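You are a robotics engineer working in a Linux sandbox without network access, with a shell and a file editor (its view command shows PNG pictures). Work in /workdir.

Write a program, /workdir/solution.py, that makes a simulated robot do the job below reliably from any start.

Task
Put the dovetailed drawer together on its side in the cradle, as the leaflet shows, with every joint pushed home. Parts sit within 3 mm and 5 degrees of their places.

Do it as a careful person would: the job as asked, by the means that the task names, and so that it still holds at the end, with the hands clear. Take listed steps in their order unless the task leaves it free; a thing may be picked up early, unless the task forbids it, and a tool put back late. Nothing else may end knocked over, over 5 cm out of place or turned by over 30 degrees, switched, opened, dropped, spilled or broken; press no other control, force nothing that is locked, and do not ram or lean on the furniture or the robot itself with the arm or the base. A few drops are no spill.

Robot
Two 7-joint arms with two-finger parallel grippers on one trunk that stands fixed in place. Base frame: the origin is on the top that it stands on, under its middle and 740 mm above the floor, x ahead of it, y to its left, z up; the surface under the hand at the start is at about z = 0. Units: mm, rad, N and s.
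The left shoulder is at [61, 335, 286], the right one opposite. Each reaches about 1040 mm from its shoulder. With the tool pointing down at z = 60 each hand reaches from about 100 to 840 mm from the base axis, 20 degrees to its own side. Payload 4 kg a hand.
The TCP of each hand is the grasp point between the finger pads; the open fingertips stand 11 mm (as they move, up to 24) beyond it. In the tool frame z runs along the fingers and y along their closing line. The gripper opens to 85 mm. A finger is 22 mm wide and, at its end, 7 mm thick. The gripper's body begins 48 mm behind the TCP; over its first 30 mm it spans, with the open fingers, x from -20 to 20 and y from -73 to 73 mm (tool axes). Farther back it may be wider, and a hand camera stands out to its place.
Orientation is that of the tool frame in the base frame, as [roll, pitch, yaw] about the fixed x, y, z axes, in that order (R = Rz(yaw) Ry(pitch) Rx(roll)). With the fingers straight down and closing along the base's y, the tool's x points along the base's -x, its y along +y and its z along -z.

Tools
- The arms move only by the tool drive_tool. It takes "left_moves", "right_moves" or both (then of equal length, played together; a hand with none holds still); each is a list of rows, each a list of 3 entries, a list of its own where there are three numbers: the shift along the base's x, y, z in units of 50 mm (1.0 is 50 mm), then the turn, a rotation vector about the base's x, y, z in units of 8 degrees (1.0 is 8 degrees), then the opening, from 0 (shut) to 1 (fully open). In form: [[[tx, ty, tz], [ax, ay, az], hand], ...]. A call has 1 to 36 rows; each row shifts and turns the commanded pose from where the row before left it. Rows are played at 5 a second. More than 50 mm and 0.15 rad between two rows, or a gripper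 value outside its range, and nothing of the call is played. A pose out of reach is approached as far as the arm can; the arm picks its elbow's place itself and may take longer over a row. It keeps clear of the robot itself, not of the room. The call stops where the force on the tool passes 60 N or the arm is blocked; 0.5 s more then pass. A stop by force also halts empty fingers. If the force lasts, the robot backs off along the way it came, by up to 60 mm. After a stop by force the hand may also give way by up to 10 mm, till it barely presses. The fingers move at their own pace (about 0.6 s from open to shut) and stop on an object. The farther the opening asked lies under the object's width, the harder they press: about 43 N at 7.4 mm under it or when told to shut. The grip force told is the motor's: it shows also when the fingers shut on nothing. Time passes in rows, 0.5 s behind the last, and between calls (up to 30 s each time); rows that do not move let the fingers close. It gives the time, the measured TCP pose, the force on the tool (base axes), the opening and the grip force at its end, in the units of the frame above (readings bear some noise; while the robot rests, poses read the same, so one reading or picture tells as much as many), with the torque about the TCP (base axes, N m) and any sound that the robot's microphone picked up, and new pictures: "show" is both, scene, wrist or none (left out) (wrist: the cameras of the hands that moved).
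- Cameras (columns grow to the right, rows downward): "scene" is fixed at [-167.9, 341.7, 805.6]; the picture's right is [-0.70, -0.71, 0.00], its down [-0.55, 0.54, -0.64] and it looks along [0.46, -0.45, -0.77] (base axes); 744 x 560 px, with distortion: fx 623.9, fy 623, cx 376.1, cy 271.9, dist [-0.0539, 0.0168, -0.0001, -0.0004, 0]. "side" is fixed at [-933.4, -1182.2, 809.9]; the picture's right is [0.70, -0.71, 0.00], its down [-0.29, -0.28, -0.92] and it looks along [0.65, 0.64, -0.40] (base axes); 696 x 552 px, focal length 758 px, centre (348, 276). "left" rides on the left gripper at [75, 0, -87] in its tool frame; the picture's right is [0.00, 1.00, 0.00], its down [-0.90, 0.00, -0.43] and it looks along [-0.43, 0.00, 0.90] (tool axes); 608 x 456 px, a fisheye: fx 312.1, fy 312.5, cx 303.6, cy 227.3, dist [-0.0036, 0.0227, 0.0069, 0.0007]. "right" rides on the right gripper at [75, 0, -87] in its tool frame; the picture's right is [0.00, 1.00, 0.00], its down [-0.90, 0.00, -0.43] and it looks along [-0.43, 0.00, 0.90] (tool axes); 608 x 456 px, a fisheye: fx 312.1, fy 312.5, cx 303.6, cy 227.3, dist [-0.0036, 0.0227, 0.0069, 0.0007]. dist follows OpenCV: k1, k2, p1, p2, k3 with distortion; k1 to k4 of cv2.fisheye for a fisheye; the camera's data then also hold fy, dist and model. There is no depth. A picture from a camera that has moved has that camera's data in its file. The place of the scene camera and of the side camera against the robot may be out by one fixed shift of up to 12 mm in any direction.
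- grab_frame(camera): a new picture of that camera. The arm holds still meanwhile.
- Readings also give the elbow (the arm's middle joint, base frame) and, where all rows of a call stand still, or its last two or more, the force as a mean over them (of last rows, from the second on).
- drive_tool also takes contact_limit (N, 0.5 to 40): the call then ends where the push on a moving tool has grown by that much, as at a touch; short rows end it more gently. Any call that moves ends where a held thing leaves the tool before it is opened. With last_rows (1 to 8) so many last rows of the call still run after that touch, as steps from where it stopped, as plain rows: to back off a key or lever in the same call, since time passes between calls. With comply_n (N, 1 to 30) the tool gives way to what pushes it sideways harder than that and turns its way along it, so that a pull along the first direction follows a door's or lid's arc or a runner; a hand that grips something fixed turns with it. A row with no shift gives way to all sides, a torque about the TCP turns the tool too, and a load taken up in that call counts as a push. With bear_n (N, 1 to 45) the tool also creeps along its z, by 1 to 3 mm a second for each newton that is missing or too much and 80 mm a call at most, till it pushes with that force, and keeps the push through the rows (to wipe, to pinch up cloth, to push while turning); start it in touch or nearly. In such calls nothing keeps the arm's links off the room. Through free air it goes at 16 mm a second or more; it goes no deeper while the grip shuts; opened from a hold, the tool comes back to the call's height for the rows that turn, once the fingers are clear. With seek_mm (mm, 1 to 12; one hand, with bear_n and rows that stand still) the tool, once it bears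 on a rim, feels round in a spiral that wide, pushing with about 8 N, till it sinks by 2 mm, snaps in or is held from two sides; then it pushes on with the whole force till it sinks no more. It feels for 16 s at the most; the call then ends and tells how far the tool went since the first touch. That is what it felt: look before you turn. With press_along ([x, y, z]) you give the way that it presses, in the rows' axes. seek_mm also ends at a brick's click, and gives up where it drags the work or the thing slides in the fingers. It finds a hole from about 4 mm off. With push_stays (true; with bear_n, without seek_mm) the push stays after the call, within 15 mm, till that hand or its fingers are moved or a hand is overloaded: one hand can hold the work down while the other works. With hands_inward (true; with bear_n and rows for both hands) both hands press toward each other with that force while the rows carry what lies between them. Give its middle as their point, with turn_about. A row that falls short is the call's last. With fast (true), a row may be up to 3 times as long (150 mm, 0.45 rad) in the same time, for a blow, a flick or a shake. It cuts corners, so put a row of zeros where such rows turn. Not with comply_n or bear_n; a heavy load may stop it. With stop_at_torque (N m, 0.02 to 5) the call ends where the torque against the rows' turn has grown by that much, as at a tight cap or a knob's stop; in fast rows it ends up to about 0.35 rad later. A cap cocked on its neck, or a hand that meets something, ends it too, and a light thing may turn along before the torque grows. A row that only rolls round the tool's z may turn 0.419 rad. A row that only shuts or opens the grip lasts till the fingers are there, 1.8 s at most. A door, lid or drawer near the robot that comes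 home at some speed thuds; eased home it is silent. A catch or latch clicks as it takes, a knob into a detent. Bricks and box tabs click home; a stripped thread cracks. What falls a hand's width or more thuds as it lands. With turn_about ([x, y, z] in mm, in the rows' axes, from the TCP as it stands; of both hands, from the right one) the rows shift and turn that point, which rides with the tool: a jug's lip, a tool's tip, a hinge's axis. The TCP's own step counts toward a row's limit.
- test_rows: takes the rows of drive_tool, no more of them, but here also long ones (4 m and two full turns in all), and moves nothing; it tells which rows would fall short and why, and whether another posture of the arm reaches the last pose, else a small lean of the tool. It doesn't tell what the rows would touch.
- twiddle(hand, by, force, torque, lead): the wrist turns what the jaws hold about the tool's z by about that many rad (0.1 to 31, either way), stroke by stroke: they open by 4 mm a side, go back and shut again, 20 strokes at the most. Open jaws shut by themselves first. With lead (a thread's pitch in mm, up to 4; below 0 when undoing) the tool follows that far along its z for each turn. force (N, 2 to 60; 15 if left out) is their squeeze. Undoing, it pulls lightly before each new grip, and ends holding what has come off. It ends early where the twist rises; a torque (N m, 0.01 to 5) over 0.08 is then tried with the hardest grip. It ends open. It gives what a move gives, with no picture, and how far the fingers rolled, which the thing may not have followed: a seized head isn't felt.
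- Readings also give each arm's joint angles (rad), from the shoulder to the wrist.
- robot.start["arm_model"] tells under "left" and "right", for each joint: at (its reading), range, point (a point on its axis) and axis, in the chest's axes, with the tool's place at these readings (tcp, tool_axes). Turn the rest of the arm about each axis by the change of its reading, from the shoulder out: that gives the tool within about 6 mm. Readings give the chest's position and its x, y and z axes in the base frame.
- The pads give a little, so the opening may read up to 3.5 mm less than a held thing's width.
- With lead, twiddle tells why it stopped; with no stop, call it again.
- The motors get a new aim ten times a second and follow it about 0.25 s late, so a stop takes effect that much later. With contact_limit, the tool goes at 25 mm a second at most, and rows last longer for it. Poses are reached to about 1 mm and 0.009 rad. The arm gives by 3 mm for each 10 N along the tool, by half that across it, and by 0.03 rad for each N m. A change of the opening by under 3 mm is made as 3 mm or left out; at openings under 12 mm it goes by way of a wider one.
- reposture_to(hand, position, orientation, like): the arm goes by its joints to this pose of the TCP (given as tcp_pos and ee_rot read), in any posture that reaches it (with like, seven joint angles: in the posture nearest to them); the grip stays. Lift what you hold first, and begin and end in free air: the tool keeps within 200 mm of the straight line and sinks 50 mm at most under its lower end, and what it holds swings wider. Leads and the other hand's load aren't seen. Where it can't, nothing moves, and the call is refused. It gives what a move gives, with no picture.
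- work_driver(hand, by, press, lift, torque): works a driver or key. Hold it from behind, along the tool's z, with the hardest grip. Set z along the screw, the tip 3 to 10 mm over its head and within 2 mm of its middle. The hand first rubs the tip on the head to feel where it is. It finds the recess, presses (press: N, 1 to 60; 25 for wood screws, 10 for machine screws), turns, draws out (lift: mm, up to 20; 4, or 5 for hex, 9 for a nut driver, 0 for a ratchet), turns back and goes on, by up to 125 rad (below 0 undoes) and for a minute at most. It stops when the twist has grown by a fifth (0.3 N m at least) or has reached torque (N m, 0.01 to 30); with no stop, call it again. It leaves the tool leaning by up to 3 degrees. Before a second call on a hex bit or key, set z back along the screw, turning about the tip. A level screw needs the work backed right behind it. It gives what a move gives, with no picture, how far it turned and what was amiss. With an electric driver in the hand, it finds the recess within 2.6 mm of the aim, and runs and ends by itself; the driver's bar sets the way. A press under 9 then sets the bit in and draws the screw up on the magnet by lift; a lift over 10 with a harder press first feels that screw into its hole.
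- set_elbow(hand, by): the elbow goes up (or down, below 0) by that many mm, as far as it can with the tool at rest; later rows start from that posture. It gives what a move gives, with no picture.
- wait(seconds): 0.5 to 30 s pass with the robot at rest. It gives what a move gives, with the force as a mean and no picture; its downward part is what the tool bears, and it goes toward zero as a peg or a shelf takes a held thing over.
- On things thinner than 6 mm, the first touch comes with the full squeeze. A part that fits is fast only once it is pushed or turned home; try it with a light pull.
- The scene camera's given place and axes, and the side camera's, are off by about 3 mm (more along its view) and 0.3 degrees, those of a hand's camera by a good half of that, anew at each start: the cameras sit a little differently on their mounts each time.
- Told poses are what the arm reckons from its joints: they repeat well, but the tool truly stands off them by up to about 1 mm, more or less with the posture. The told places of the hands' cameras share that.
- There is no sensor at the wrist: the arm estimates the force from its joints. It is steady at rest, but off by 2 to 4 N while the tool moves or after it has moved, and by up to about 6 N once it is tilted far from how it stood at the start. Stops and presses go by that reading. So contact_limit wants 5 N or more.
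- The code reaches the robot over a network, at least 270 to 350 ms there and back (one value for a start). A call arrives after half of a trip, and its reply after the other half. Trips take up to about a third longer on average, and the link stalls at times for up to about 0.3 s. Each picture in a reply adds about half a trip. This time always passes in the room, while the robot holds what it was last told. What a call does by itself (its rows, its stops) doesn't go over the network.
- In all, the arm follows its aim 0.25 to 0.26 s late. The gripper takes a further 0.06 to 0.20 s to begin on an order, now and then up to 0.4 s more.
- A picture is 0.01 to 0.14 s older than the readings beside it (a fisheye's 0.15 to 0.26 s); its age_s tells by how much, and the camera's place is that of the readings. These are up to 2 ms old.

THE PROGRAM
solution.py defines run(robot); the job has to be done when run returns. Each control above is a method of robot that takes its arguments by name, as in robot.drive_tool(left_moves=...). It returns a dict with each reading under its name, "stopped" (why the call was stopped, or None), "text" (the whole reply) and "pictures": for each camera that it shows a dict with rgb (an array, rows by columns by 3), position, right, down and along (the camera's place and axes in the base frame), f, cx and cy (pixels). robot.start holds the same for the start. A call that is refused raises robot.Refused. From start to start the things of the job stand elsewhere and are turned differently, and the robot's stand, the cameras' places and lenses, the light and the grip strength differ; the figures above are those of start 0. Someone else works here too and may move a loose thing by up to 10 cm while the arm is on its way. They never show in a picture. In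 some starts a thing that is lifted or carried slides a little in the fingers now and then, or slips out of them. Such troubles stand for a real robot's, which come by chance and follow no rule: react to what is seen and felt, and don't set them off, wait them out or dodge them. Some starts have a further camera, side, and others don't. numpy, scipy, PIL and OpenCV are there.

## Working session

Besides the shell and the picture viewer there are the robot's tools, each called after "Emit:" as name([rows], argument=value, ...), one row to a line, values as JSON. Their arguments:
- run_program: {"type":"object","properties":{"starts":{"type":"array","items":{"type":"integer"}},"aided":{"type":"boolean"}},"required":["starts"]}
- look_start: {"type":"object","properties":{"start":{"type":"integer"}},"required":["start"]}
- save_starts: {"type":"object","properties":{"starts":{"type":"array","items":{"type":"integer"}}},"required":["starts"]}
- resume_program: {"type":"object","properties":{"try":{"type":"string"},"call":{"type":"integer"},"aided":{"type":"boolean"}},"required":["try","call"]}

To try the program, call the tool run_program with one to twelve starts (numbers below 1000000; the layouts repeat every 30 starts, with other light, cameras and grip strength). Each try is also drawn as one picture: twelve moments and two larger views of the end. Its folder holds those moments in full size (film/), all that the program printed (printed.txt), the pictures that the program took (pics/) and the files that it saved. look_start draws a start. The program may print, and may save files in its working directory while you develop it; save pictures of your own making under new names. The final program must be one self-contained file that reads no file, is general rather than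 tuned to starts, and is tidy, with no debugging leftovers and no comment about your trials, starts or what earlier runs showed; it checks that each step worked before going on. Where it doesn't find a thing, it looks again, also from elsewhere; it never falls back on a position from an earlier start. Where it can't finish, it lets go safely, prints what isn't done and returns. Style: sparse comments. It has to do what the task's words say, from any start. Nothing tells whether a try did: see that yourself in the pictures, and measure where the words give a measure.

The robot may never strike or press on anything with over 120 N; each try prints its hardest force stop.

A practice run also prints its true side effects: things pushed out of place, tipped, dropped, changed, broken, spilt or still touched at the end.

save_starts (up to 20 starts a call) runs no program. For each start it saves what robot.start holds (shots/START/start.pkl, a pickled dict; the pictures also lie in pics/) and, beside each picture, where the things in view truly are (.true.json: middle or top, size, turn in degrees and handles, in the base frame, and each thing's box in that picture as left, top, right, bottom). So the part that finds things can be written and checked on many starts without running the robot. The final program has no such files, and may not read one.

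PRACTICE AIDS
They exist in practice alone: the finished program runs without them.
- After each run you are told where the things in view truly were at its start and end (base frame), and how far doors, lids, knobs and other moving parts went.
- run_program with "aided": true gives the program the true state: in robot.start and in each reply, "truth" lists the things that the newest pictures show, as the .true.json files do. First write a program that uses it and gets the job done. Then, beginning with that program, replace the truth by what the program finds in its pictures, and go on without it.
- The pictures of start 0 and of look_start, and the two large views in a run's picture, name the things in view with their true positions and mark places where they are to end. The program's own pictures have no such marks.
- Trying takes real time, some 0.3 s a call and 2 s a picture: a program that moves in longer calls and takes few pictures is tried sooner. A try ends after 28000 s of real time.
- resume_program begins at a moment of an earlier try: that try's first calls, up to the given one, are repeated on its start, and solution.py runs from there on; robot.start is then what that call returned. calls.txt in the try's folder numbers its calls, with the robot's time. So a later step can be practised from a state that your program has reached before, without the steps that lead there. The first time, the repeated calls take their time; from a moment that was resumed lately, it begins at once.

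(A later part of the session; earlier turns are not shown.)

```bash
cd /workdir; cat src/g_job.py
```

```text
# ---------------------------------------------------------------- the job

ORDER = ("front", "back", "bottom", "first divider", "second divider", "upper side")
RAILS = Solid(cradle_pieces())
LOOKOUTS = {"right": [(410, -360), (410, -110), (230, -130), (230, -430)],
            "left": [(410, 300), (410, 80), (230, 60), (230, 250)]}
PARKING = {"left": pose([300, 450, 360], DOWN), "right": pose([300, -520, 360], DOWN)}
DRAWER_TOP = 129
PATIENCE = 24
# how far a fitted part may shift and turn about its foot
PLAYS = {FRONT: (0.3, 0.6, 0.2, 0.01, 0.003, 0.008), BACK: (0.3, 0.6, 0.2, 0.01, 0.003, 0.008),
         PANEL: (0.3, 0.5, 0.2, 0.002, 0.004, 0.002), DIVIDER: (1.5, 0.25, 0.2, 0.003, 0.003, 0.006),
         UPPER: (0.5, 1, 0.5, 0.005, 0.005, 0.004)}
# how far along x and y a part is swayed when it stands on something short of its seat
SWEEPS = {FRONT: (0.3, 0.6), BACK: (0.3, 0.6), PANEL: (1.1, 0), DIVIDER: (0, 0.9), UPPER: (0.8, 0.8)}


class Job:
    def __init__(self, robot):
        self.hands = [Hand(robot, "right"), Hand(robot, "left")]
        self.things = make_things()
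        self.cradle, self.parts = self.things["cradle"], [self.things[name] for name in ORDER]
        self.views, self.sights, self.frame = [], [], None
        self.rng, self.doubt = np.random.default_rng(0), 0

    def known(self, *but):
        held = [hand.load for hand in self.hands]
        return [t for t in self.things.values() if t.pose is not None and t not in but and t not in held]

    def fitted(self):
        return [part for part in self.parts if part.fitted]

    # ---- getting about

    @staticmethod
    def bulk(load=None, hold=None):
        """Corners of the hand and its load, in the tool's frame."""
        points = hand_solid(85).corners
        return np.vstack([points, apply(hold, load.bounds)]) if load else points

    def skyline(self):
        return max([DRAWER_TOP] + [apply(t.pose, t.bounds)[:, 2].max() for t in self.known()])

    def raised(self, tool, bulk, extra=0):
        """The pose above, at which the hand and its load pass over everything."""
        return shifted(tool, max(0, self.skyline() + HEADROOM + extra - apply(tool, bulk)[:, 2].min()) * Z)

    def sweeps_clear(self, hand, start, end, bulk):
        swept = np.array([apply(hand.arm.tool_at(q), bulk) for q in np.linspace(start, end, 16)])
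        low = swept[swept[..., 2] < TALL]
        return swept[..., 2].min() > self.skyline() + 9 and STAND.gaps(swept.reshape(-1, 3)).min() > 8 and \
            low[:, 0].max(initial=0) < max(swept[[0, -1], :, 0].max(), 400) + 15

    def cross(self, hand, goal, *then):
        """Gets above the goal, or gives the rows that do; None if there is no way."""
        bulk = self.bulk(hand.load, hand.hold)
        for extra in (0, 45, 90, 135):
            start, end = (self.raised(T, bulk, extra) for T in (hand.aim, goal))
            joints = hand.arm.posture([end, goal, *then])[1]
            if joints is None:
                return None
            if np.abs(joints - hand.joints).max() < 0.45:
                return hand.path(hand.aim, start) + [start] + hand.path(start, end) + [end]
            short = start[2, 3] > hand.aim[2, 3] + 1 and hand.play(hand.path(hand.aim, start))
            if self.sweeps_clear(hand, hand.joints, joints, bulk) and hand.swing(end, joints):
                note("swing", hand.name, extra=extra, t=hand.reply["time_s"])
                return [end]
            if short:
                break
        return None

    def travel(self, hand, goal, *then, show=None):
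        """Up, across and down to the goal, in a posture that suits the poses to come; False if out of reach."""
        for other in self.hands:
            if other is not hand and goal is not PARKING[hand.name]:
                self.park(other)
        joints, way = hand.arm.posture([goal, *then])[1], self.cross(hand, goal, *then)
        for share in () if joints is None else (0.5, 0.25, 0.75):
            if way is None:
                spin = spin_of(hand.arm.tool_at(hand.joints + share * (joints - hand.joints))[:3, :3] @ DOWN)
                y = hand.aim[1, 3] + share * (goal[1, 3] - hand.aim[1, 3])
                note("via", hand.name, share=share, y=y, spin=spin)
                self.drive(hand, self.cross(hand, pose([300, 0.7 * y + 0.3 * hand.arm.shoulder[1], 250], turn(spin * Z) @ DOWN)) or [])
                way = self.cross(hand, goal, *then)
        arrived = bool(way) and self.drive(hand, way + hand.path(way[-1], goal) + [goal], show)
        if not arrived:
            hand.arm.barred += then
        return arrived

    def drive(self, hand, poses, show=None):
        """False if the poses are out of reach."""
        stopped = hand.play(poses, show)
        if stopped and stopped != OUT_OF_REACH:
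            for each in self.hands:
                each.arm.barred += [poses[-1], poses[-1] @ HALF_TURNS[3]]
            raise Setback(f"the {hand.name} hand was stopped on its way: {stopped}")
        return not stopped or close(hand.tool, poses[-1], 4, 0.03)

    def rise(self, hand):
        goal = self.raised(hand.aim, self.bulk(hand.load, hand.hold))
        if goal[2, 3] > hand.aim[2, 3] + 1:
            hand.move(goal, pace=20, rest=0)

    def park(self, hand):
        spot = PARKING[hand.name]
        if not (close(hand.aim, spot, 20, 0.5) or self.travel(hand, spot)):
            hand.move(shifted(hand.aim, 80 * unit((spot - hand.aim)[:3, 3])), pace=10, contact_limit=8)
            self.travel(hand, spot)

    def nearest_hand(self, point):
        return min(self.hands, key=lambda hand: np.linalg.norm((hand.tool[:3, 3] + hand.arm.shoulder) / 2 - point))

    def look_from(self, hand, spot):
        self.rise(hand)
        hand.opening = 1
        for yaw in (0, -0.4, 0.4, -0.8, 0.8):
            if self.travel(hand, pose(spot, turn(yaw * Z) @ DOWN), show="wrist"):
                return [hand.view()]
        return []

    def look_round(self, point):
        hand = min(self.hands, key=lambda h: np.linalg.norm(h.arm.shoulder - point))
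        return [view for x, y in point[:2] + [(0, -120), (70, 0), (0, 120)]
                for view in self.look_from(hand, [np.clip(x, 230, 430), y, 220])]

    # ---- finding

    def survey(self, lost=None, last=None):
        """Looks over the whole top, and closely round where a thing was lost; finds all that has moved or is missing."""
        dx, dy = self.rng.uniform((-40, -40), (10, 40)) if self.views else (0, 0)
        self.views = [view for hand in self.hands for x, y in LOOKOUTS[hand.name]
                      for view in self.look_from(hand, [x + dx, y + dy, 330])]
        if last is not None:
            self.views += self.look_round(last[:3, 3] + (dx, dy, 0))
        for thing in self.known(self.cradle, *self.fitted()):
            if not self.follow(thing, self.views, flips=False):
                thing.pose = None
        for thing in self.things.values():
            if thing.pose is None:
                self.accept(thing, locate(thing, self.views, self.known(), last if thing is lost else None))

    def accept(self, thing, fit):
        if fit is None or fit.merit < (GOOD if thing is self.cradle else FAIR if thing.loose else 0.3):
            return False
        thing.pose = fit.pose
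        return True

    def follow(self, thing, views, flips=True):
        """Updates a thing's pose if these views show it near where it was."""
        known = self.known(thing)
        fit = refine(thing, thing.pose, best_views(thing.pose, views, 4), known, 4, 0.05)
        return self.accept(thing, polish(thing, fit, views, known, 4, flips))

    def find(self, thing):
        last, thing.pose = thing.pose, None
        for _ in range(3):
            self.survey(thing, last)
            if thing.pose is not None:
                return
        raise Setback(f"the {thing.name} is nowhere to be seen")

    # ---- checking

    def examine(self, part, views):
        """Fits a part as it may stand in its joints: at home, too high, leaning or too far out."""
        spread = np.multiply(PLAYS[part.shape], (1.5, 1.5, 0, 1, 1, 1)) + (0, 0, 5, 0.08 * (part.shape is not PANEL), 0, 0)
        starts = [(0, rise, 0) for rise in (0, GROOVE_DEPTH, PIN_LENGTH) if rise <= part.entry]
        starts += [(0, 0, lean) for lean in np.linspace(-0.39, 0.39, 13) if part.half[1] < 50]
        starts += [(out, 0, 0) for out in (-4, -8) if part.shape is DIVIDER]
        home, known, foot = self.frame @ part.home, self.known(part), pose(-part.half[2] * Z)
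        fit = max((fit_pose(part, home, views, known, spread, foot, (out, 0, rise, lean, 0, 0)) for out, rise, lean in starts),
                  key=lambda f: f.evidence)
        for flip in part.unlike[1:]:
            turned = fit_pose(part, fit.pose @ flip, views, known, PLAYS[part.shape])
            if turned.evidence > fit.evidence + 40:
                fit.pose, fit.merit = turned.pose, 0
        return fit

    def review(self):
        """Looks into the drawer from its open side, and notes which parts stand askew or are out of their joints."""
        if not self.fitted() or self.strays():
            return
        centre, upper = self.cradle.pose[:3, 3], self.parts[-1]
        hand = self.nearest_hand(centre)
        views = [view for dy in (-45, 45) for view in self.look_from(hand, [centre[0] - 50, centre[1] + dy, 210])]
        if len(views) < 2:
            raise Setback("the drawer can't be looked into")
        fit = fit_pose(self.cradle, self.cradle.pose, views, self.known(self.cradle), [1.5, 1.5, 0.7, 0.002, 0.002, 0.004])
        views[1].from_base, views[1].slack = shifted(views[1].from_base, [*fit.x[6:], 0]), 0.1
        self.frame, covered = fit.pose, self.parts[2:5] if upper.fitted else []
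        for part in self.fitted():
            part.pose = self.frame @ part.home
        for part in [p for p in self.fitted() if p not in covered]:
            fit = self.examine(part, views)
            out, rise, lean = -fit.x[0], fit.x[2], abs(fit.x[3])
            part.pose, part.askew = fit.pose, (lean > 2 * DEG or out > 2) and part.half[1] < 50
            part.fitted = fit.merit > FAIR and rise + lean * HALF_LENGTH * (part is upper) < (1 if part.shape is PANEL else 2.2)
            note("review", part.name, fit=fit, layout=fit.layout, off=fit.x[:6], ok=part.fitted, leans=part.askew)
            if not part.fitted:
                print(f"The {part.name} isn't home.")
        upper.fitted = upper.fitted and all(p.fitted and not p.askew for p in self.parts)

    def straighten(self, part):
        """Shuts the fingers gently round the place where a board should stand, and slides it in if it sticks out."""
        print(f"The {part.name} stands askew; setting it right.")
        home, span, opening = self.frame @ part.home, 2 * part.half[1], 46 if part.shape is DIVIDER else 66
        goal, top = home @ pose((part.half[2] - 3) * Z, DOWN), apply(inv(home) @ part.pose, part.half[2] * Z)[1]
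        # one that leans far over is first brought up by the finger behind it
        first = shifted(goal, np.sign(top) * max(0, abs(top) + 2 - (opening - span) / 2) * home[:3, 1])
        hand = self.nearest_hand(goal[:3, 3])
        self.rise(hand)
        hand.opening = opening / 85
        if not self.travel(hand, shifted(first, 45 * Z), goal) or any(hand.move(T, pace=4, contact_limit=7) for T in (first, goal)):
            part.fitted = False
            raise Setback(f"the fingers can't get round the {part.name}", part)
        for width in np.arange(opening, span - 5, -5):
            hand.grip(width)
        out = (inv(part.pose) @ home)[0, 3]
        if out > 2:
            hand.move(shifted(hand.aim, (out - 0.6) * home[:3, 0]), pace=1, contact_limit=7)
        self.release(hand, span)

    # ---- planning

    @staticmethod
    def takes(part, start, planner, tight=False):
        """The grasps that are free with the part at this pose, with their costs."""
        found = [(g.cost + planner.cost(start @ inv(g.hold), g.opening, g.span), g) for g in grasps(part, start, tight)]
        return [(cost, g) for cost, g in found if cost < np.inf and fits_in_hand(part, g)]

    def strain(self, hand, part, grasp, start, goal):
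        """How awkward the arm's postures are at both ends of a move, and how far its joints turn between them."""
        start, end = (T @ inv(grasp.hold) for T in (start, goal))
        bulk, approach = self.bulk(part, grasp.hold), start @ pose(-APPROACH * Z)
        placing, after = hand.arm.posture([self.raised(end, bulk, 45), end])
        taking, before = (0, hand.joints) if hand.load or after is None else \
            hand.arm.posture([self.raised(start, bulk, 45), self.raised(approach, self.bulk(), 45), approach, start])
        if before is None or after is None:
            return np.inf
        return taking + placing + 0.5 * np.abs(after - before).max() + np.linalg.norm(hand.arm.shoulder - start[:3, 3]) / 500

    def ways(self, part, start, takes, goals, planner, hands):
        """Yields a hand, a grasp and a goal for each goal that can be reached, cheapest first."""
        queue, served = [], set()
        takes, goals = ([(cost + self.doubt * self.rng.random(), item) for cost, item in items] for items in (takes, goals))
        for (i, (taking, grasp)), (j, (placing, goal)) in itertools.product(enumerate(takes), enumerate(goals)):
            tool = goal @ inv(grasp.hold)
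            lever = np.linalg.norm((tool - goal)[:2, 3]) + 2 * max(0, (goal - tool)[2, 3])
            heapq.heappush(queue, (taking + placing + 1.5 * planner.cost(tool, grasp.span + 10, grasp.span) + lever / 25, i, j, -1))
        while queue and queue[0][0] < np.inf:
            cost, i, j, k = heapq.heappop(queue)
            grasp, goal = takes[i][1], goals[j][1]
            if j not in served and k < 0:
                for k, hand in enumerate(hands):
                    heapq.heappush(queue, (cost - 1 + self.strain(hand, part, grasp, start, goal), i, j, k))
            elif j not in served:
                served.add(j)
                yield hands[k], grasp, goal

    def resting_places(self, part):
        """Lists of places to leave a part at: turned as it goes in, tipped over, and lying as it does now."""
        if part.shape is PANEL:
            block = self.things["panel block"]
            slots = [] if block.pose is None else [pose([*block.pose[:2, 3], SLOT_FLOOR + 52], block.pose[:3, :3])]
            return [[(0, slot @ flip) for slot in slots for flip in part.alike]]
        floor = Floor(self.views, self.known(part))
        upright = [flip[:3, :3] for flip in part.alike if flip[0, 0] > 0]
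        tipped = [turn(90 * DEG * axis) for axis in ((X, -X) if part.shape is UPPER else (X, Y, -Y))]
        return [[place for R in attitudes for yaw in COMPASS[::2] for place in floor.places(part, turn(yaw * Z) @ R)]
                for attitudes in (upright, tipped, [part.pose[:3, :3]])]

    def way_home(self, part, start, takes, planner):
< truncated lines 275-375 >
....x[0] > -2), key=lambda f: f.evidence, default=fit)
            fit = best if best.evidence > fit.evidence + 5 + 0.06 * firm.count else fit
        fit.slid = fit is not firm or np.hypot(*fit.x[:2]) > 1.5
        note("slip", hand.load.name, firm=firm, x=firm.x * (1, 1, 1e3), best=fit, bx=fit.x * (1, 1, 1e3), moved=fit.slid)
        if fit.slid:
            hand.hold, hand.gripped = slide(fit.x) @ hand.hold, slide(fit.x) @ hand.gripped
            view.gripped = hand.gripped
        return fit

    def set_down(self, hand, part, goal):
        def above(height, dx=0):
            return shifted(goal @ pose(dx * X), height * Z) @ inv(hand.hold)

        if not self.travel(hand, above(45), above(0), show="wrist"):
            raise Setback(f"the place for the {part.name} is out of reach")
        self.follow_slip(hand, hand.view())
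        for dx in (0, 1.5, -1.5, 3, -3, 0) if part.shape is PANEL else (0,):
            hand.move(above(28, dx), pace=10)
            hand.move(above(-8, dx), pace=2, contact_limit=6)
            note("down", part.name, off=twist_of(inv(goal) @ hand.tool @ hand.hold), f=hand.force)
            if (hand.tool @ hand.hold)[2, 3] < goal[2, 3] + 12:
                break
        part.pose = goal
        self.release(hand, hand.grasp.span)
        if not self.follow(part, self.look_round(goal[:3, 3])):
            raise Setback(f"the {part.name} didn't stay where it was put", part)

    @staticmethod
    def release(hand, span):
        hand.load = None
        hand.grip(span + 12)
        hand.move(hand.aim @ pose(-80 * Z), pace=20)

    # ---- fitting

    def sight(self, hand):
        """Takes a picture, and measures the lower side, the fitted parts and the held part against each other."""
        view = hand.view()
        slid, self.sights = self.follow_slip(hand, view).slid, self.sights[-3:] + [view]
        fitted = self.fitted()
        shapes = [SIDE] + [p.shape for p in fitted + [hand.load]]

        def poses(x, view):
            frame, *plays, held = [twist(part) for part in x.reshape(-1, 6)]
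            frame = self.cradle.pose @ frame
            stood = [frame @ pose(p.home[:3, 3] * (1, 1, 0)) @ T @ pose(p.home[2, 3] * Z) for p, T in zip(fitted, plays)]
            return [frame, *stood, view.tool @ held @ view.gripped]

        def layout(x):
            scenes = [(view, [(shape, view.from_base @ T) for shape, T in zip(shapes, poses(x, view))]) for view in self.sights]
            return [(view, shape, T, [view.hand, (RAILS, placed[0][1])] + placed[:i] + placed[i + 1:])
                    for view, placed in scenes for i, (shape, T) in enumerate(placed)]

        spread = [2, 2, 1, 0.003, 0.003, 0.005] + [s for p in fitted for s in PLAYS[p.shape]] + [0.6, 0.2, 0.7, 0.003, 0.005, 0.003]
        start = np.r_[twist_of(inv(self.cradle.pose) @ self.frame), np.zeros(len(spread) - 12), twist_of(hand.hold @ inv(hand.gripped))]
        fit = Fit(layout, spread, (6, 4, 3, 2, 1.4, 1, 1), start)
        note("sight", hand.load.name, fit=fit, layout=layout, x=[fit.x[:6], fit.x[-6:]])
        if fit.quality < POOR:
            raise Setback("the drawer doesn't look as it should")
        self.frame, *rest = poses(fit.x, view)
        for part, T in zip(fitted + [hand.load], rest):
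            part.pose = T
        hand.hold = inv(hand.tool) @ hand.load.pose
        return slid

    def seat(self, part):
        """Where the part has to go; the bottom and the upper side follow the front and the back."""
        T = part.home
        if part.half[1] > 50:
            level = (0, 0, INNER_HEIGHT / 2)
            a, b = (apply(inv(self.frame) @ end.pose, level) - apply(end.home, level) for end in self.parts[:2])
            T = pose((a + b) / 2 * (1, 1, 0), turn((b - a)[0] / (2 * HALF_LENGTH - BOARD) * Z)) @ T
        return pose((self.frame @ T)[:3, 3], turn(spin_of((self.frame @ T)[:3, :3]) * Z))

    def over(self, hand, height, offset=(0, 0)):
        return self.seat(hand.load) @ pose([*offset, height]) @ inv(hand.hold)

    def miss(self, hand):
        return twist_of(inv(self.seat(hand.load)) @ hand.tool @ hand.hold)

    def measure(self, hand, part):
        """Sights the part against its joints from beside them, where it doesn't hide them, and then from over them."""
        if part.shape is UPPER:
            camera = inv(hand.hold) @ hand.mount
            eye, ray = camera[:3, 3], camera[:3, :3] @ (0, -0.2, 1)
            seen = eye[1] - ray[1] * eye[2] / min(ray[2], -0.5)
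            asides = [(-66, end.home[1, 3] - seen) for end in self.parts[:2]]
        else:
            asides = [(-12, 0) if part.shape is PANEL else (-8 * (part.shape is DIVIDER), np.sign(part.home[1, 3]) * 14)]
        for _ in range(3):
            hand.move(self.over(hand, part.entry + 16), pace=8, rest=0, contact_limit=10)
            if part.shape is DIVIDER:
                self.touch_off(hand, asides[0])
            for x, y in asides:
                hand.move(self.over(hand, part.entry + 16, (x, 0)), pace=25, rest=0)
                hand.move(self.over(hand, part.entry + 16, (x, y)), pace=25, rest=2, show="wrist")
                self.sight(hand)
            hand.move(self.over(hand, part.entry + 16, (x, 0)), pace=25, rest=0)
            hand.move(self.over(hand, part.entry + 16), pace=25, rest=0)
            hand.move(self.over(hand, part.entry + 7, (-1, 0)), pace=8, rest=2, show="wrist", contact_limit=10)
            # the upper side slides along its length, where it has play
            if not self.sight(hand) or part.shape is UPPER:
                return

    def touch_off(self, hand, offset):
        """Feels how far a divider has slid, which its edge hardly shows, by standing it on the lower side."""
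        entry = hand.load.entry
        hand.move(self.over(hand, entry + 16, offset), pace=15, rest=0)
        touched = hand.move(self.over(hand, entry - 4, offset), pace=2, contact_limit=7)
        slid = self.miss(hand)[2] - entry
        note("touch", hand.load.name, slid=slid, f=hand.force, stop=bool(touched))
        if touched and abs(slid) > 1.5:
            hand.gripped = hand.hold = inv(hand.tool) @ shifted(hand.tool @ hand.hold, -slid * Z)
            self.sights = []

    def line_up(self, hand, height, offset, slack):
        part = hand.load
        foot = box(*np.c_[-part.half, part.half])[::2]
        hand.land(self.over(hand, height, offset), apply(hand.hold, foot), slack, self.rng)
        note("lined", part.name, miss=self.miss(hand))

    def sink(self, hand, height, pace=1.0, limit=7):
        """Straight down to a height above the seat; False if the part stands on something before that."""
        stop = hand.move(shifted(hand.aim, (height - self.miss(hand)[2]) * Z), pace, contact_limit=limit)
        note("sink", hand.load.name, to=height, miss=self.miss(hand), f=hand.force, stop=bool(stop))
        return self.miss(hand)[2] < max(height, 0) + 2

    def sway(self, hand, top, bottom, sweep, rows, middle=(0, 0)):
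        """Sinks while going to and fro, so that an edge finds its groove."""
        phases = self.rng.uniform(0, 2 * np.pi, 2) + np.outer(np.arange(rows), (0.6, 0.45))
        heights, offsets = np.linspace(top, bottom, rows), middle + np.multiply(sweep, np.sin(phases))
        way = [shifted(hand.aim, (top - self.miss(hand)[2]) * Z)] + [self.over(hand, h, d) for h, d in zip(heights, offsets)]
        stop = hand.play(way + [self.over(hand, bottom, middle)] * 2, contact_limit=10)
        note("sway", hand.load.name, to=bottom, miss=self.miss(hand), f=hand.force, stop=bool(stop))
        return self.miss(hand)[2] < max(bottom, 0) + 2

    def bed_in(self, hand, scales):
        sweep = np.array(SWEEPS[hand.load.shape])
        return self.sink(hand, -2, limit=9) or any(self.sway(hand, self.miss(hand)[2] + 2, -2, k * sweep, 26) for k in scales)

    def enter(self, hand, part, slack, offsets, scales):
        """Lines the part up just above its joints and tries places round there till it goes in."""
        slid = False
        for attempt, offset in enumerate(offsets):
            if attempt % 2 == 0 or slid and part.shape is not UPPER:
                self.measure(hand, part)
            self.line_up(hand, part.entry + 3, offset, slack)
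            if (part.entry < 5 or self.sink(hand, part.entry - 5)) and self.bed_in(hand, scales):
                return True
            slid = self.follow_slip(hand, hand.view()).slid
            if slid and self.miss(hand)[2] < part.entry - 3 and self.bed_in(hand, scales):
                return True
            hand.move(shifted(hand.aim, (part.entry + 6 - self.miss(hand)[2]) * Z), pace=4, rest=0)
            self.sights = []
        return False

    def slide_bottom(self, hand, part):
        """The back's corner pin overhangs its groove and would pinch the bottom. So the bottom starts beside
        the grooves; the front and the back give way, and drop onto its ends as it sways past them."""
        self.measure(hand, part)
        self.line_up(hand, part.entry + 4, (2, 0), (0.35, 0.5))
        if self.sink(hand, 76, 2) and self.sway(hand, 76, 38, (1.3, 0), 53, (-0.4, 0)):
            self.sink(hand, 8, 2)
        # a slide doesn't show on the bottom's edge, so the review has the last word
        return self.miss(hand)[2] < 30 and (self.bed_in(hand, (0.6, 1, 1.4, 0.8, 1.8, 1)) or self.miss(hand)[2] < 12)

    def bring_in(self, hand, part):
        self.lift(hand)
        if self.follow_slip(hand, hand.view()).quality < POOR:
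            raise Setback(f"the {part.name} doesn't sit in the fingers as planned")
        self.frame, self.sights = self.cradle.pose, []
        for other in self.fitted():
            other.pose = self.frame @ other.home
        # the upper side keeps beside the drawer while it is high enough to do harm by falling
        aside = {UPPER: (-85, 0), PANEL: (-45, 0)}.get(part.shape, (-14 * (part.shape is DIVIDER), -np.sign(part.home[1, 3]) * 18))
        if not self.travel(hand, self.over(hand, part.entry + 45, aside), self.over(hand, 0), show="wrist"):
            raise Setback("the cradle is out of reach")
        self.sight(hand)
        hand.move(self.over(hand, part.entry + 22, aside) if part.shape is UPPER else self.over(hand, part.entry + 45, (-6, 0)), pace=15)
        steps = np.array([0, 0.4, -0.4, -0.8, 0, 0.8, 1.2, -1.2])[:, None]
        if part.shape is PANEL:
            return self.slide_bottom(hand, part)
        if part.shape is DIVIDER:
            return self.enter(hand, part, (0.5, 0.15), steps[:5] * (0, 1), (0.8, 1.4))
        if part.shape is UPPER:
            return self.enter(hand, part, (0.25, 0.35), steps[:6] * (1, 0), (0.7, 1, 1.4, 1))
        return self.enter(hand, part, (0.2, 0.35), steps * (1, 0), (1,))

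    def insert(self, hand, part, goal):
        flip = min(part.alike, key=lambda f: angle_between(self.cradle.pose @ part.home @ f, goal))
        hand.gripped = hand.hold = hand.hold @ flip
        if not (self.nearly_home(part, 7, 0.05) and self.bed_in(hand, (0.7, 1.2)) or self.bring_in(hand, part)):
            raise Setback(f"the {part.name} doesn't go home")
        hand.move(shifted(hand.aim, -4 * Z), pace=2, rest=2)
        note("press", part.name, miss=self.miss(hand), force=hand.force)
        hand.move(shifted(hand.aim, max(0, hand.tool[2, 3] - hand.aim[2, 3] - 1) * Z), pace=2)
        note("relax", part.name, miss=self.miss(hand), force=hand.force)
        part.pose, part.fitted = hand.tool @ hand.hold, True
        self.release(hand, hand.grasp.span)

    # ---- the whole

    def nearly_home(self, part, rise, lean):
        home, foot = (self.cradle.pose if self.frame is None else self.frame) @ part.home, -part.half[2] * Z
        T = min((part.pose @ flip for flip in part.alike), key=lambda T: angle_between(T, home))
        return angle_between(T, home) < lean and (np.abs(apply(inv(home) @ T, foot) - foot) < (4, 4, rise)).all()

    def strays(self):
        """The parts that lie on the drawer or in it without being fitted, highest first."""
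        def on_drawer(part):
            points = apply(inv(self.cradle.pose) @ part.pose, part.core)
            return (np.abs(points[:, :2]) < (HALF_WIDTH + 6, HALF_LENGTH + 6)).all(1).any()
        return sorted((p for p in self.known(*self.fitted()) if p.loose and on_drawer(p)), key=lambda p: -p.pose[2, 3])

    def advance(self, part):
        """One step toward getting this part home."""
        if self.cradle.pose is None:
            self.find(self.cradle)
        strays = [p for p in self.strays() if p is not part]
        if strays:
            self.carry(strays[0], fit=False)
        elif part.fitted:
            self.straighten(part)
        else:
            if part.pose is None:
                self.find(part)
            self.carry(part)
        self.review()

    def recover(self, lost):
        for hand in self.hands:
            self.rise(hand)
            if hand.load:
                self.put_away(hand)
        if lost and not lost.fitted:
            self.find(lost)
            lost.fitted = self.nearly_home(lost, 3, 0.25)
        self.review()

    def next_part(self):
        return next((part for part in self.parts if part.askew or not part.fitted), None)

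    def work(self):
        trouble, most, tries = None, 0, 0
        while tries < PATIENCE and (trouble or self.next_part()):
            self.doubt = np.clip(0.4 * (tries - 2), 0, 3)
            try:
                if trouble:
                    self.recover(trouble.lost)
                trouble = None
                if self.next_part():
                    self.advance(self.next_part())
            except Setback as why:
                print(f"Setback: {why}.")
                note("SETBACK", str(why))
                trouble = why
            tries += 1
            if len(self.fitted()) > most:
                most, tries = len(self.fitted()), 0
                for hand in self.hands:
                    hand.arm.barred = []

    def finish(self):
        """Lowers what a hand still holds till it is borne, clears the hands and says what is done."""
        for hand in self.hands:
            with contextlib.suppress(Setback):
                if hand.load:
                    hand.move(shifted(hand.aim, -hand.aim[2, 3] * Z), pace=4, contact_limit=6)
                    self.release(hand, hand.grasp.span)
            with contextlib.suppress(Setback):
                self.park(hand)
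        undone = [part.name for part in self.parts if part.askew or not part.fitted]
        print("Not done: " + ", ".join(undone) + "." if undone else "The drawer is together.")

    def run(self):
        with contextlib.suppress(Setback):
            for hand in self.hands:
                hand.calibrate(hand.view())
                hand.move(pose([*hand.aim[:2, 3], max(340, hand.aim[2, 3])], hand.aim[:3, :3]))
            self.survey()
        self.work()
        self.finish()


def run(robot):
    Job(robot).run()
```

```bash
cd /workdir; cat src/d_hand.py; cat tools/t54.py tools/t55.py; cat tmp/b.txt | head -80
```

```text
# ---------------------------------------------------------------- the arms

DOWN = np.diag([-1.0, 1.0, -1.0])
MOUNT = pose([75.1, 0, -87.6], turn([-0.349, -0.349, 1.5427]))
OUT_OF_REACH = "out of reach"


def spin_of(R):
    """The part of a rotation that is about the vertical."""
    x, y, z, w = Rotation.from_matrix(R).as_quat()
    return (2 * np.arctan2(z, w) + np.pi) % (2 * np.pi) - np.pi


def ball_joint(R):
    """Both sets of turns about z, y and z that make up a rotation."""
    a, b = heading(R[:, 2]), np.arccos(np.clip(R[2, 2], -1, 1))
    c = heading((turn(-b * Y) @ turn(-a * Z) @ R)[:, 0])
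    return np.array([(a, b, c), (a - np.pi * np.sign(a), -b, c - np.pi * np.sign(c))])


class Arm:
    """The arm as two ball joints and an elbow, near enough to choose postures and foresee joint moves."""

    def __init__(self, model, chest):
        points = np.array(model["point"]) + chest
        links = np.diff([points[0], *points[1::2], np.add(model["tcp"], chest)], axis=0)
        self.shoulder, self.ranges = np.r_[points[0, :2], points[1, 2]], np.array(model["range"])
        self.lengths, self.signs, self.flange = np.linalg.norm(links[1:], axis=1), np.ones(7), np.eye(3)
        self.signs[::2] = np.sign((links * model["axis"][::2]).sum(1))
        self.flange = self.tool_at(model["at"])[:3, :3].T @ np.transpose(model["tool_axes"])
        self.barred = []

    def tool_at(self, q):
        q = self.signs * q
        upper = turn(q[0] * Z) @ turn(q[1] * Y) @ turn(q[2] * Z)
        fore = upper @ turn(q[3] * Y)
        hand = fore @ turn(q[4] * Z) @ turn(q[5] * Y) @ turn(q[6] * Z)
        return pose(self.shoulder + self.lengths @ [R[:, 2] for R in (upper, fore, hand)], hand @ self.flange)

    def joints_for(self, tool, swivel):
        a, b, c = self.lengths
        way = apply(tool, -c * Z) - self.shoulder
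        d = np.linalg.norm(way)
        if not abs(a - b) < d < a + b:
            return None
        hinge = turn(swivel * way / d) @ unit(np.cross(Z, way))
        u = turn(-np.arccos((a * a + d * d - b * b) / (2 * a * d)) * hinge) @ way / d
        upper, bend = np.array([np.cross(hinge, u), hinge, u]).T, np.arccos((d * d - a * a - b * b) / (2 * a * b))
        shoulder = min(ball_joint(upper), key=lambda q: abs(q[2]))
        wrist = min(ball_joint((upper @ turn(bend * Y)).T @ tool[:3, :3] @ self.flange.T), key=lambda q: abs(q[0]))
        return self.signs * np.r_[shoulder, bend, wrist]

    def posture(self, tools):
        """The strain and the first joint angles of the best way to pass through these poses, elbow up."""
        best = np.inf, None
        # the wrist keeps in front of the mast and away from the other arm
        ahead, aside = np.min([apply(tool, -self.lengths[2] * Z)[:2] * np.sign(self.shoulder[:2]) for tool in tools], axis=0)
        cramp = max(0, 100 - ahead) / 50 + max(0, -100 - aside) / 60
        if cramp > 2 or any(close(tool, T, 50, 0.3) for tool in tools for T in self.barred):
            return best
        for swivel in (0, 0.25, -0.25, 0.5, -0.5):
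            qs = [self.joints_for(tool, swivel) for tool in tools]
            if any(q is None for q in qs):
                break
            room = np.minimum(qs - self.ranges[:, 0], self.ranges[:, 1] - qs).min(0) / (1, 1, 1, 0.25, 1, 0.4, 1)
            strain = cramp + 2 * abs(swivel) + 0.15 / max(room.min(), 1e-3)
            if room.min() > 0.2 and np.ptp(qs, axis=0).max() < 2 and strain < best[0]:
                best = strain, qs[0]
            if room.min() > 0.6:
                break
        return best


class Setback(Exception):
    """A step didn't work; lost is the part whose place is no longer known."""

    def __init__(self, why, lost=None):
        super().__init__(why)
        self.lost = lost


class Hand:
    def __init__(self, robot, name):
        self.robot, self.name = robot, name
        self.arm = Arm(robot.start["arm_model"][name], np.array(robot.start["chest position"]))
        self.mount = MOUNT
        self.load = self.grasp = self.gripped = self.hold = None
        self.read(robot.start)
        self.aim, self.opening = self.tool, min(1.0, self.width / 85)

    def read(self, reply):
        def of(key):
            return np.array(reply[f"{self.name}_{key}"], float)
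        self.tool = pose(of("tcp_pos"), Rotation.from_euler("xyz", of("ee_rot")).as_matrix())
        self.force, self.joints = of("force"), of("joint angles")
        self.width, self.squeeze = float(of("grip_width")), float(of("finger_force"))
        self.reply = reply

    def calibrate(self, view):
        """Finds how the camera sits on the hand from its sight of the open fingers."""
        pads = Shape(pad_pieces(self.width), step=1.5)
        links = Solid(hand_pieces(self.width)[2:6:2])

        def layout(x):
            T = inv(MOUNT @ twist(x))
            return [(view, pads, T, [(links, T)])]
        fit = max((Fit(layout, [1.5, 1.5, 3] + [0.002] * 3, (6, 4, 3, 2, 1.5, 1, 1), np.r_[start, 0, 0, 0])
                   for start in box((-1.5, 1.5), (-1.5, 1.5), (-4, 0, 4))), key=lambda f: f.evidence)
        if fit.quality > 0.35:
            self.mount = MOUNT @ twist(fit.x)

    @staticmethod
    def path(start, goal, pace=45.0):
        shift, spin = (goal - start)[:3, 3], turn_of(goal[:3, :3] @ start[:3, :3].T)
        n = int(max(np.linalg.norm(shift) / pace, np.linalg.norm(spin) / 0.14)) + 1
        return [pose(start[:3, 3] + s * shift, turn(s * spin) @ start[:3, :3]) for s in np.arange(1, n + 1) / n]

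    def rows(self, poses):
        # the robot keeps its aim to 0.1 mm, so only whole steps of that size are sent
        return [[((b[:3, 3].round(1) - a[:3, 3].round(1)) / 50).tolist(),
                 (turn_of(b[:3, :3] @ a[:3, :3].T) / (8 * DEG)).tolist(), float(self.opening)]
                for a, b in zip([self.aim] + poses, poses)]

    def check_load(self):
        if self.load and self.width < self.grasp.least:
            part, self.load = self.load, None
            part.pose = self.tool @ self.hold
            raise Setback(f"the {part.name} slipped out of the fingers", part)

    def play(self, poses, show=None, **options):
        """Drives through the poses; returns why the arm stopped early, or None."""
        while poses:
            now, poses = poses[:36], poses[36:]
            if show and not poses:
                options["show"] = show
            line = [self.aim] + now
            self.read(self.robot.drive_tool(**{self.name + "_moves": self.rows(now)}, **options))
            stopped = self.reply["stopped"] or (OUT_OF_REACH if OUT_OF_REACH in self.reply["text"] else None)
            if not stopped:
                self.aim = now[-1]
            elif "row's line" in (stopped or ""):
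                self.aim = min((T for leg in zip(line, line[1:]) for T in self.path(*leg, 0.3)),
                               key=lambda T: np.linalg.norm((T - self.tool)[:3, 3]))
            else:
                self.aim = self.tool
            self.check_load()
            if stopped:
                return stopped
        return None

    def move(self, goal, pace=45.0, rest=1, **options):
        return self.play(self.path(self.aim, goal, pace) + [goal] * rest, **options)

    def swing(self, goal, joints):
        """Goes to the goal by the joints, in short stages if the robot finds no way there at once."""
        if self.reposture(goal, joints):
            return True
        for q in np.linspace(self.joints, joints, int(np.abs(joints - self.joints).max() / 0.7) + 3)[1:-1]:
            self.reposture(self.arm.tool_at(q), q)
        return self.reposture(goal, joints)

    def reposture(self, goal, joints):
        try:
            self.read(self.robot.reposture_to(hand=self.name, position=goal[:3, 3].round(1).tolist(), like=joints.tolist(),
                                              orientation=Rotation.from_matrix(goal[:3, :3]).as_euler("xyz").tolist()))
        except self.robot.Refused as why:
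            note("REFUSED", str(why))
            return False
        self.aim = self.tool if self.reply["stopped"] else goal
        self.check_load()
        if self.reply["stopped"]:
            raise Setback(f"the {self.name} hand was stopped on its way: {self.reply['stopped']}")
        return True

    def land(self, goal, probes, slack, rng):
        """Comes down on the goal anew until the probes (tool frame) miss their marks by less than the slack."""
        for again in range(30):
            away = pose(goal[:3, 3] + rng.uniform((-8, -2, 5), (-4, 2, 7)), turn(rng.uniform(-0.016, 0.016, 3)) @ goal[:3, :3])
            if self.play([away, shifted(goal, 3 * Z), goal, goal], contact_limit=10):
                break
            off = twist_of(inv(self.aim) @ self.tool)
            self.aim = self.aim @ twist(off * (0.8 if np.linalg.norm(off * (1, 1, 1, 100, 100, 100)) > 1.5 else 0.15))
            miss = np.abs(apply(self.tool, probes) - apply(goal, probes))
            if (miss[:, :2] < np.multiply(slack, 1 + again / 15)).all():
                break
        note("land", tries=again + 1)

    def grip(self, width):
        self.opening = min(1.0, width / 85)
        return self.play([self.aim] * 4)

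    def view(self):
        """A picture from where the hand rests, with the camera's place and the hand as it stands in the way."""
        pictures = self.reply.get("pictures") or {}
        if self.name not in pictures:
            pictures = self.robot.grab_frame(camera=self.name)["pictures"]
        view = View(pictures[self.name])
        view.tool, view.mount, view.gripped = self.tool, self.mount, self.gripped
        view.from_base = inv(self.tool @ self.mount)
        view.hand = (Solid(hand_pieces(self.width)), inv(self.mount))
        return view
# the chain of moves for every part on every layout
from t23 import *
import io,contextlib as cl
runs={}
for f in sorted(glob.glob('runs/0[3-9]*/log.pkl')):
    r=f.split('/')[1]
    if ' plan front' in ''.join(open(f.replace('log.pkl','notes.txt')).readlines()[:30]) and 'accept cradle' in open(f.replace('log.pkl','notes.txt')).read()[:1500]: runs[int(r.split('start')[1])%30]=r
for n in sorted(runs)[int(sys.argv[1])::2]:
    job,log=job_at(runs[n],10); out=[]
    for part in job.parts:
        s=io.StringIO()
        with cl.redirect_stdout(s): ok=part.pose is not None and chain(job,part)
        L=s.getvalue().strip().split('\n')
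        out.append(('' if ok else 'FAIL')+'+'.join(l.split()[0][0]+(l.split()[2][4:] if 'cost' in l else '') for l in L if l))
        part.pose,part.fitted=job.cradle.pose@part.home,True
    print(n,runs[n],*out,flush=True)
from t23 import *
job,log=job_at('045_start1005',10)
part=job.things['front']; keep=part.pose; print(keep)
o=Planner.outside
for name,f in (('none',lambda s,P:0),('new',o)):
    Planner.outside=f; print(name); part.pose=keep; chain(job,part)
part.pose=keep
pl=Planner(part,job.known(part),0)
for c,g in sorted(job.takes(part,keep,pl),key=lambda t:t[0])[:40]:
    T=keep@inv(g.hold); ap=T@pose(-100*Z)
    print('%.1f'%c,int(g.span),T[:3,3].round(),T[:3,2],T[:3,0],[h.arm.posture([ap,T])[0]<np.inf for h in job.hands],apply(ap,-309*Z).round())
0 040_start210 l0.0 l0.0 r0.0 l0.0 l0.0 r5.1
1 041_start211 l0.0 l0.0 l0.0 l0.0 l0.0 l4.1
2 043_start242 r0.0 l0.0 r0.0 l0.0 l0.0 r4.6
3 041_start213 r0.0 r0.0 r0.0 l0.0 l0.0 r3.0
4 041_start214 r0.0 l0.0 r0.0 l0.0 l0.0 r4.2
5 043_start245 r0.0 l0.0 r0.0 l0.0 r0.0 r3.0
6 041_start216 l0.0 l0.0 r0.0 l0.0 l0.0 r4.6
7 041_start217 l0.0 l0.0 r0.0 l0.0 l0.0 r4.1
8 043_start248 l0.0 l0.0 r0.0 l0.0 l0.0 r4.6
9 041_start219 l0.0 l0.0 r0.0 l0.0 l0.0 r4.1
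10 041_start220 r0.0 l0.0 r0.0 l0.0 l0.0 r4.2
11 043_start251 r0.0 l0.0 r0.0 l0.0 l0.0 r3.0
12 041_start222 l0.0 l0.0 r0.0 l0.0 l0.0 r4.6
13 045_start1003 l0.0+l0.0+r0.0 l0.0 r0.0 l0.0 r0.0 r3.6
14 037_start194 r0.0 r0.0 r0.0 r0.0 r0.0 r4.6
15 045_start1005 r6.0+l0.0+r0.0+l0.0 l0.0 r0.0 l0.0 l0.0 r4.1
16 045_start1006 r0.0 l0.0 r0.0 l0.0 l0.0 r3.0
17 038_start197 l0.0 l0.0 l0.0 l0.0 l0.0 r4.6
18 038_start198 r0.0 l0.0 r0.0 l0.0 l0.0 r3.0
19 045_start1009 l0.0 l0.0 r0.0 l0.0 l0.0 r4.1
20 046_start260 l0.0 l0.0 r0.0 r0.0 l0.0 l4.2
21 046_start261 l0.0 l0.0 r0.0 l0.0 l0.0 r4.2
22 046_start262 r0.0 l0.0 r0.0 l0.0 l0.0 r5.1
23 046_start263 l0.0 l0.0 r0.0 l0.0 l0.0 r3.0
24 046_start264 l0.0+r0.0+l0.0 l0.0 r0.0 l0.0 l0.0 r3.6
25 046_start265 l0.0 l0.0 r0.0 l0.0 l0.0 r4.1
26 046_start266 l0.0 l0.0 r0.0 l0.0 l0.0 r4.1
27 046_start267 l0.0 l0.0 r0.0 l0.0 l0.0 r4.6
28 040_start208 r0.0 l0.0 r0.0 l0.0 l0.0 r4.6
29 043_start239 l0.0 l0.0 r0.0 l0.0 l0.0 r3.0
```

```bash
cd /workdir; sed -n 272,380p src/g_job.py; cat tools/t23.py; grep -n "plan\|SETBACK" runs/045_start1005/notes.txt | head -30
```

```text
                for attitudes in (upright, tipped, [part.pose[:3, :3]])]

    def way_home(self, part, start, takes, planner):
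        """A move into the drawer; the front and the back are stood up first, so that their grooves can be seen."""
        if part.shape in (FRONT, BACK) and start[2, 2] < 0.8:
            return None
        homes = [(0, self.cradle.pose @ part.home @ flip) for flip in part.alike]
        return next(self.ways(part, start, [t for t in takes if suits_fitting(part, t[1])], homes, planner, self.hands), None)

    def way_on(self, part, start, takes, planner, stages, hands):
        """A move to a resting place from which the part can go home, if need be by way of earlier stages."""
        for stage, goals in enumerate(stages):
            for way in itertools.islice(self.ways(part, start, takes, goals, planner, hands), 8):
                then = part, way[2], self.takes(part, way[2], planner), planner
                if rests(part, way[2]) and (self.way_home(*then) or self.way_on(*then, stages[:stage], self.hands)):
                    return way
        return None

    def way_aside(self, part, takes, planner, hands):
        """A move to a resting place: one that leads home, or else any that may open a new way."""
        state, stages = (part, part.pose, takes, planner), self.resting_places(part)
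        return self.way_on(*state, stages, hands) or next(self.ways(*state[:3], sum(stages, []), planner, hands), None)

    def carry(self, part, fit=True):
        """Fits a part if it can be held the right way for that, or else sets it down elsewhere for a better hold."""
        planner = Planner(part, self.known(part), self.doubt)
        takes = self.takes(part, part.pose, planner)
        direct = fit and self.way_home(part, part.pose, takes, planner)
        way = direct or self.way_aside(part, takes, planner, self.hands) or \
            self.way_aside(part, self.takes(part, part.pose, planner, tight=True), planner, self.hands)
        if not way:
            raise Setback(f"there is no way to take hold of the {part.name}", part)
        hand, grasp, goal = way
        note("plan", part.name, hand=hand.name, span=grasp.span, direct=bool(direct), start=twist_of(part.pose @ inv(grasp.hold) @ pose(R=DOWN)), end=twist_of(goal @ inv(grasp.hold) @ pose(R=DOWN)))
        self.pick(hand, part, grasp)
        if direct:
            self.insert(hand, part, goal)
        else:
            self.lift(hand)
            self.set_down(hand, part, goal)

    def put_away(self, hand):
        part = hand.load
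        part.pose = hand.tool @ hand.hold
        held = Grasp(hand.hold, hand.grasp.span, 0, 0)
        way = self.way_aside(part, [(0, held)], Planner(part, self.known(part), self.doubt), [hand])
        if not way:
            raise Setback(f"there is no place to put the {part.name}")
        self.set_down(hand, part, way[2])

    # ---- handling

    def pick(self, hand, part, grasp):
        self.rise(hand)
        hand.opening, views = grasp.opening / 85, []
        for back in (APPROACH, APPROACH / 2):
            before, goal = part.pose, part.pose @ inv(grasp.hold) @ pose(-back * Z)
            if views:
                hand.move(goal, rest=2, show="wrist")
            elif not self.travel(hand, goal, goal @ pose(back * Z), show="wrist"):
                raise Setback(f"the {part.name} is out of reach", part)
            views.append(hand.view())
            seen = self.follow(part, views, flips=False)
            note("approach", part.name, off=twist_of(inv(before) @ part.pose))
            if not seen:
                raise Setback(f"the {part.name} isn't where it was seen", part)
            if not close(part.pose, before, 15, 0.25):
                raise Setback(f"the {part.name} lies otherwise than was thought")
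        goal = part.pose @ inv(grasp.hold)
        goal[2, 3] += max(0, 1.5 - apply(goal, hand_solid(int(grasp.span)).corners)[:, 2].min())
        hand.move(goal @ pose(-45 * Z), rest=0)
        if hand.move(goal, pace=6, contact_limit=8) and np.linalg.norm((hand.tool - goal)[:3, 3]) > 3:
            note("met", part.name, off=twist_of(inv(goal) @ hand.tool), f=hand.force, text=hand.reply["stopped"])
            hand.move(goal @ pose(-60 * Z), pace=15)
            raise Setback(f"the fingers met something on their way to the {part.name}", part)
        hand.grip(0)
        note("grip", part.name, width=hand.width, squeeze=hand.squeeze, force=hand.force)
        if not grasp.least < hand.width < grasp.span + 5:
            hand.grip(grasp.opening)
            hand.move(goal @ pose(-60 * Z), pace=15)
            raise Setback(f"the fingers missed the {part.name}", part)
        off = twist_of(inv(hand.tool) @ part.pose @ inv(grasp.hold))
        hand.gripped = hand.hold = twist(off * (1, 0, 1, 0, 1, 0)) @ grasp.hold
        hand.load, hand.grasp = part, grasp

    @staticmethod
    def lift(hand):
        hand.move(shifted(hand.aim, 30 * Z), pace=10)

    @staticmethod
    def follow_slip(hand, view):
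        """Fits the load where it may have slid or tipped to between the pads, and notes where it is now."""
        down = unit(-hand.tool[2, :3] * (1, 0, 1))

        def slide(x):
            return pose(x[0] * down + x[1] * np.cross(Y, down), turn(x[2] * Y))

        def layout(x):
            return [(view, hand.load.shape, inv(hand.mount) @ slide(x) @ hand.hold, [view.hand])]

        fit = firm = Fit(layout, (0.8, 0.7, 0.006), (3, 2, 1.4, 1))
        for spread, tips in (((8, 1, 0.015), [0]), ((8, 4, 0.1), [-0.25, -0.1, 0.1, 0.25])):
            tries = [Fit(layout, spread, start=(drop, 0, tip)) for drop in (0, 4, 8) for tip in tips]
            best = max((f for f in tries if f.x[0] > -2), key=lambda f: f.evidence, default=fit)
            fit = best if best.evidence > fit.evidence + 5 + 0.06 * firm.count else fit
        fit.slid = fit is not firm or np.hypot(*fit.x[:2]) > 1.5
        note("slip", hand.load.name, firm=firm, x=firm.x * (1, 1, 1e3), best=fit, bx=fit.x * (1, 1, 1e3), moved=fit.slid)
        if fit.slid:
            hand.hold, hand.gripped = slide(fit.x) @ hand.hold, slide(fit.x) @ hand.gripped
# t23.py RUN VIEW PART [twist]: offline plan from a logged state
from logs import *
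class R:
    def __init__(s,n): s.start=pickle.load(open(f'shots/{n%30}/start.pkl','rb'))
def job_at(run,i):
    log=load_log(run); job=Job(R(int(run.split('start')[1]))); job.views=[v for t,v,k in log[2:10]]
    for n,(p,f) in log[i][2]['things'].items(): job.things[n].pose,job.things[n].fitted=p,f
    return job,log
def chain(job,part):
    for step in range(4):
        t0=time.time(); planner=Planner(part,job.known(part),job.doubt); state=part,part.pose,job.takes(part,part.pose,planner),planner
        direct=job.way_home(*state); way=direct or job.way_aside(part,state[2],planner,job.hands)
        if not way: print('  none; takes',len(state[2]),'%.1fs'%(time.time()-t0)); return False
        h,g,goal=way; a,b=part.pose@inv(g.hold),goal@inv(g.hold)
        print('  ',h.name,'span%d'%g.span,'cost%.1f'%g.cost,a[:3,3].round(),a[:3,2],'->',b[:3,3].round(),b[:3,2],'up',goal[2,:3].round(1),'%.1fs'%(time.time()-t0))
        if direct: return True
        part.pose=goal
if __name__=='__main__':
    job,log=job_at(sys.argv[1],int(sys.argv[2])); part=job.things[sys.argv[3]]
    if len(sys.argv)>4: part.pose=twist(np.array(eval(sys.argv[4]))*[1,1,1,1e-3,1e-3,1e-3])
    chain(job,part)
18:#19 v9 plan front hand=right span=50.52 direct=False start=[178.68 -74.37 21.98 | 0 -0 40] end=[166.00 56.00 22.64 | -0 -0 -1008]
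32:#44 v15 plan front hand=right span=50.69 direct=False start=[167.88 58.86 21.84 | 0 0 -1003] end=[166.00 56.00 23.55 | 0 0 -1003]
45:#67 v21 plan front hand=right span=50.64 direct=False start=[168.21 58.75 21.85 | -1 -2 -1006] end=[166.00 56.00 23.53 | -1 -2 -1006]
53:#77 v23 SETBACK the front slipped out of the fingers 
70:#97 v34 plan front hand=right span=56.00 direct=False start=[134.89 12.43 21.82 | 253 483 -947] end=[221.97 66.20 104.70 | 1079 -623 1869]
87:#128 v40 plan front hand=left span=12.00 direct=False start=[215.69 80.47 108.49 | -4 0 526] end=[190.06 104.19 109.04 | -4 1 2]
98:#145 v46 plan front hand=right span=12.00 direct=False start=[189.66 103.93 106.83 | -3 787 -5] end=[189.88 -273.37 28.00 | 815 -471 1968]
112:#167 v52 plan front hand=right span=12.00 direct=False start=[150.30 -205.79 46.72 | -276 -473 -1021] end=[199.33 -272.17 89.58 | 546 946 -946]
128:#195 v58 plan front hand=left span=12.00 direct=True start=[189.16 -255.27 109.27 | -278 -475 -1024] end=[319.42 59.01 120.23 | 1 -521 -0]
153:#238 v66 plan back hand=left span=12.00 direct=True start=[347.50 140.42 117.10 | -7 -3 1054] end=[319.44 -119.99 119.72 | 1 3 0]
176:#264 v74 plan bottom hand=right span=4.00 direct=True start=[320.46 -184.69 100.96 | -53 -3 99] end=[338.40 -30.49 111.85 | -2 3 -1571]
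204:#297 v82 plan first divider hand=left span=8.00 direct=True start=[303.81 165.13 101.55 | 0 0 1043] end=[313.40 -2.79 111.50 | 1 3 0]
230:#335 v90 plan second divider hand=left span=8.00 direct=True start=[260.70 189.60 101.62 | 4 3 1055] end=[313.40 -58.19 111.46 | 1 3 0]
273:#392 v102 plan upper side hand=right span=56.00 direct=True start=[407.16 -412.09 30.28 | 278 149 987] end=[319.10 -30.51 140.28 | 3 2 1571]
287:#411 v107 SETBACK the upper side slipped out of the fingers 
305:#434 v120 plan upper side hand=left span=56.00 direct=True start=[219.91 3.49 23.71 | -50 -74 1187] end=[319.66 -30.43 135.91 | 3 2 1571]
```

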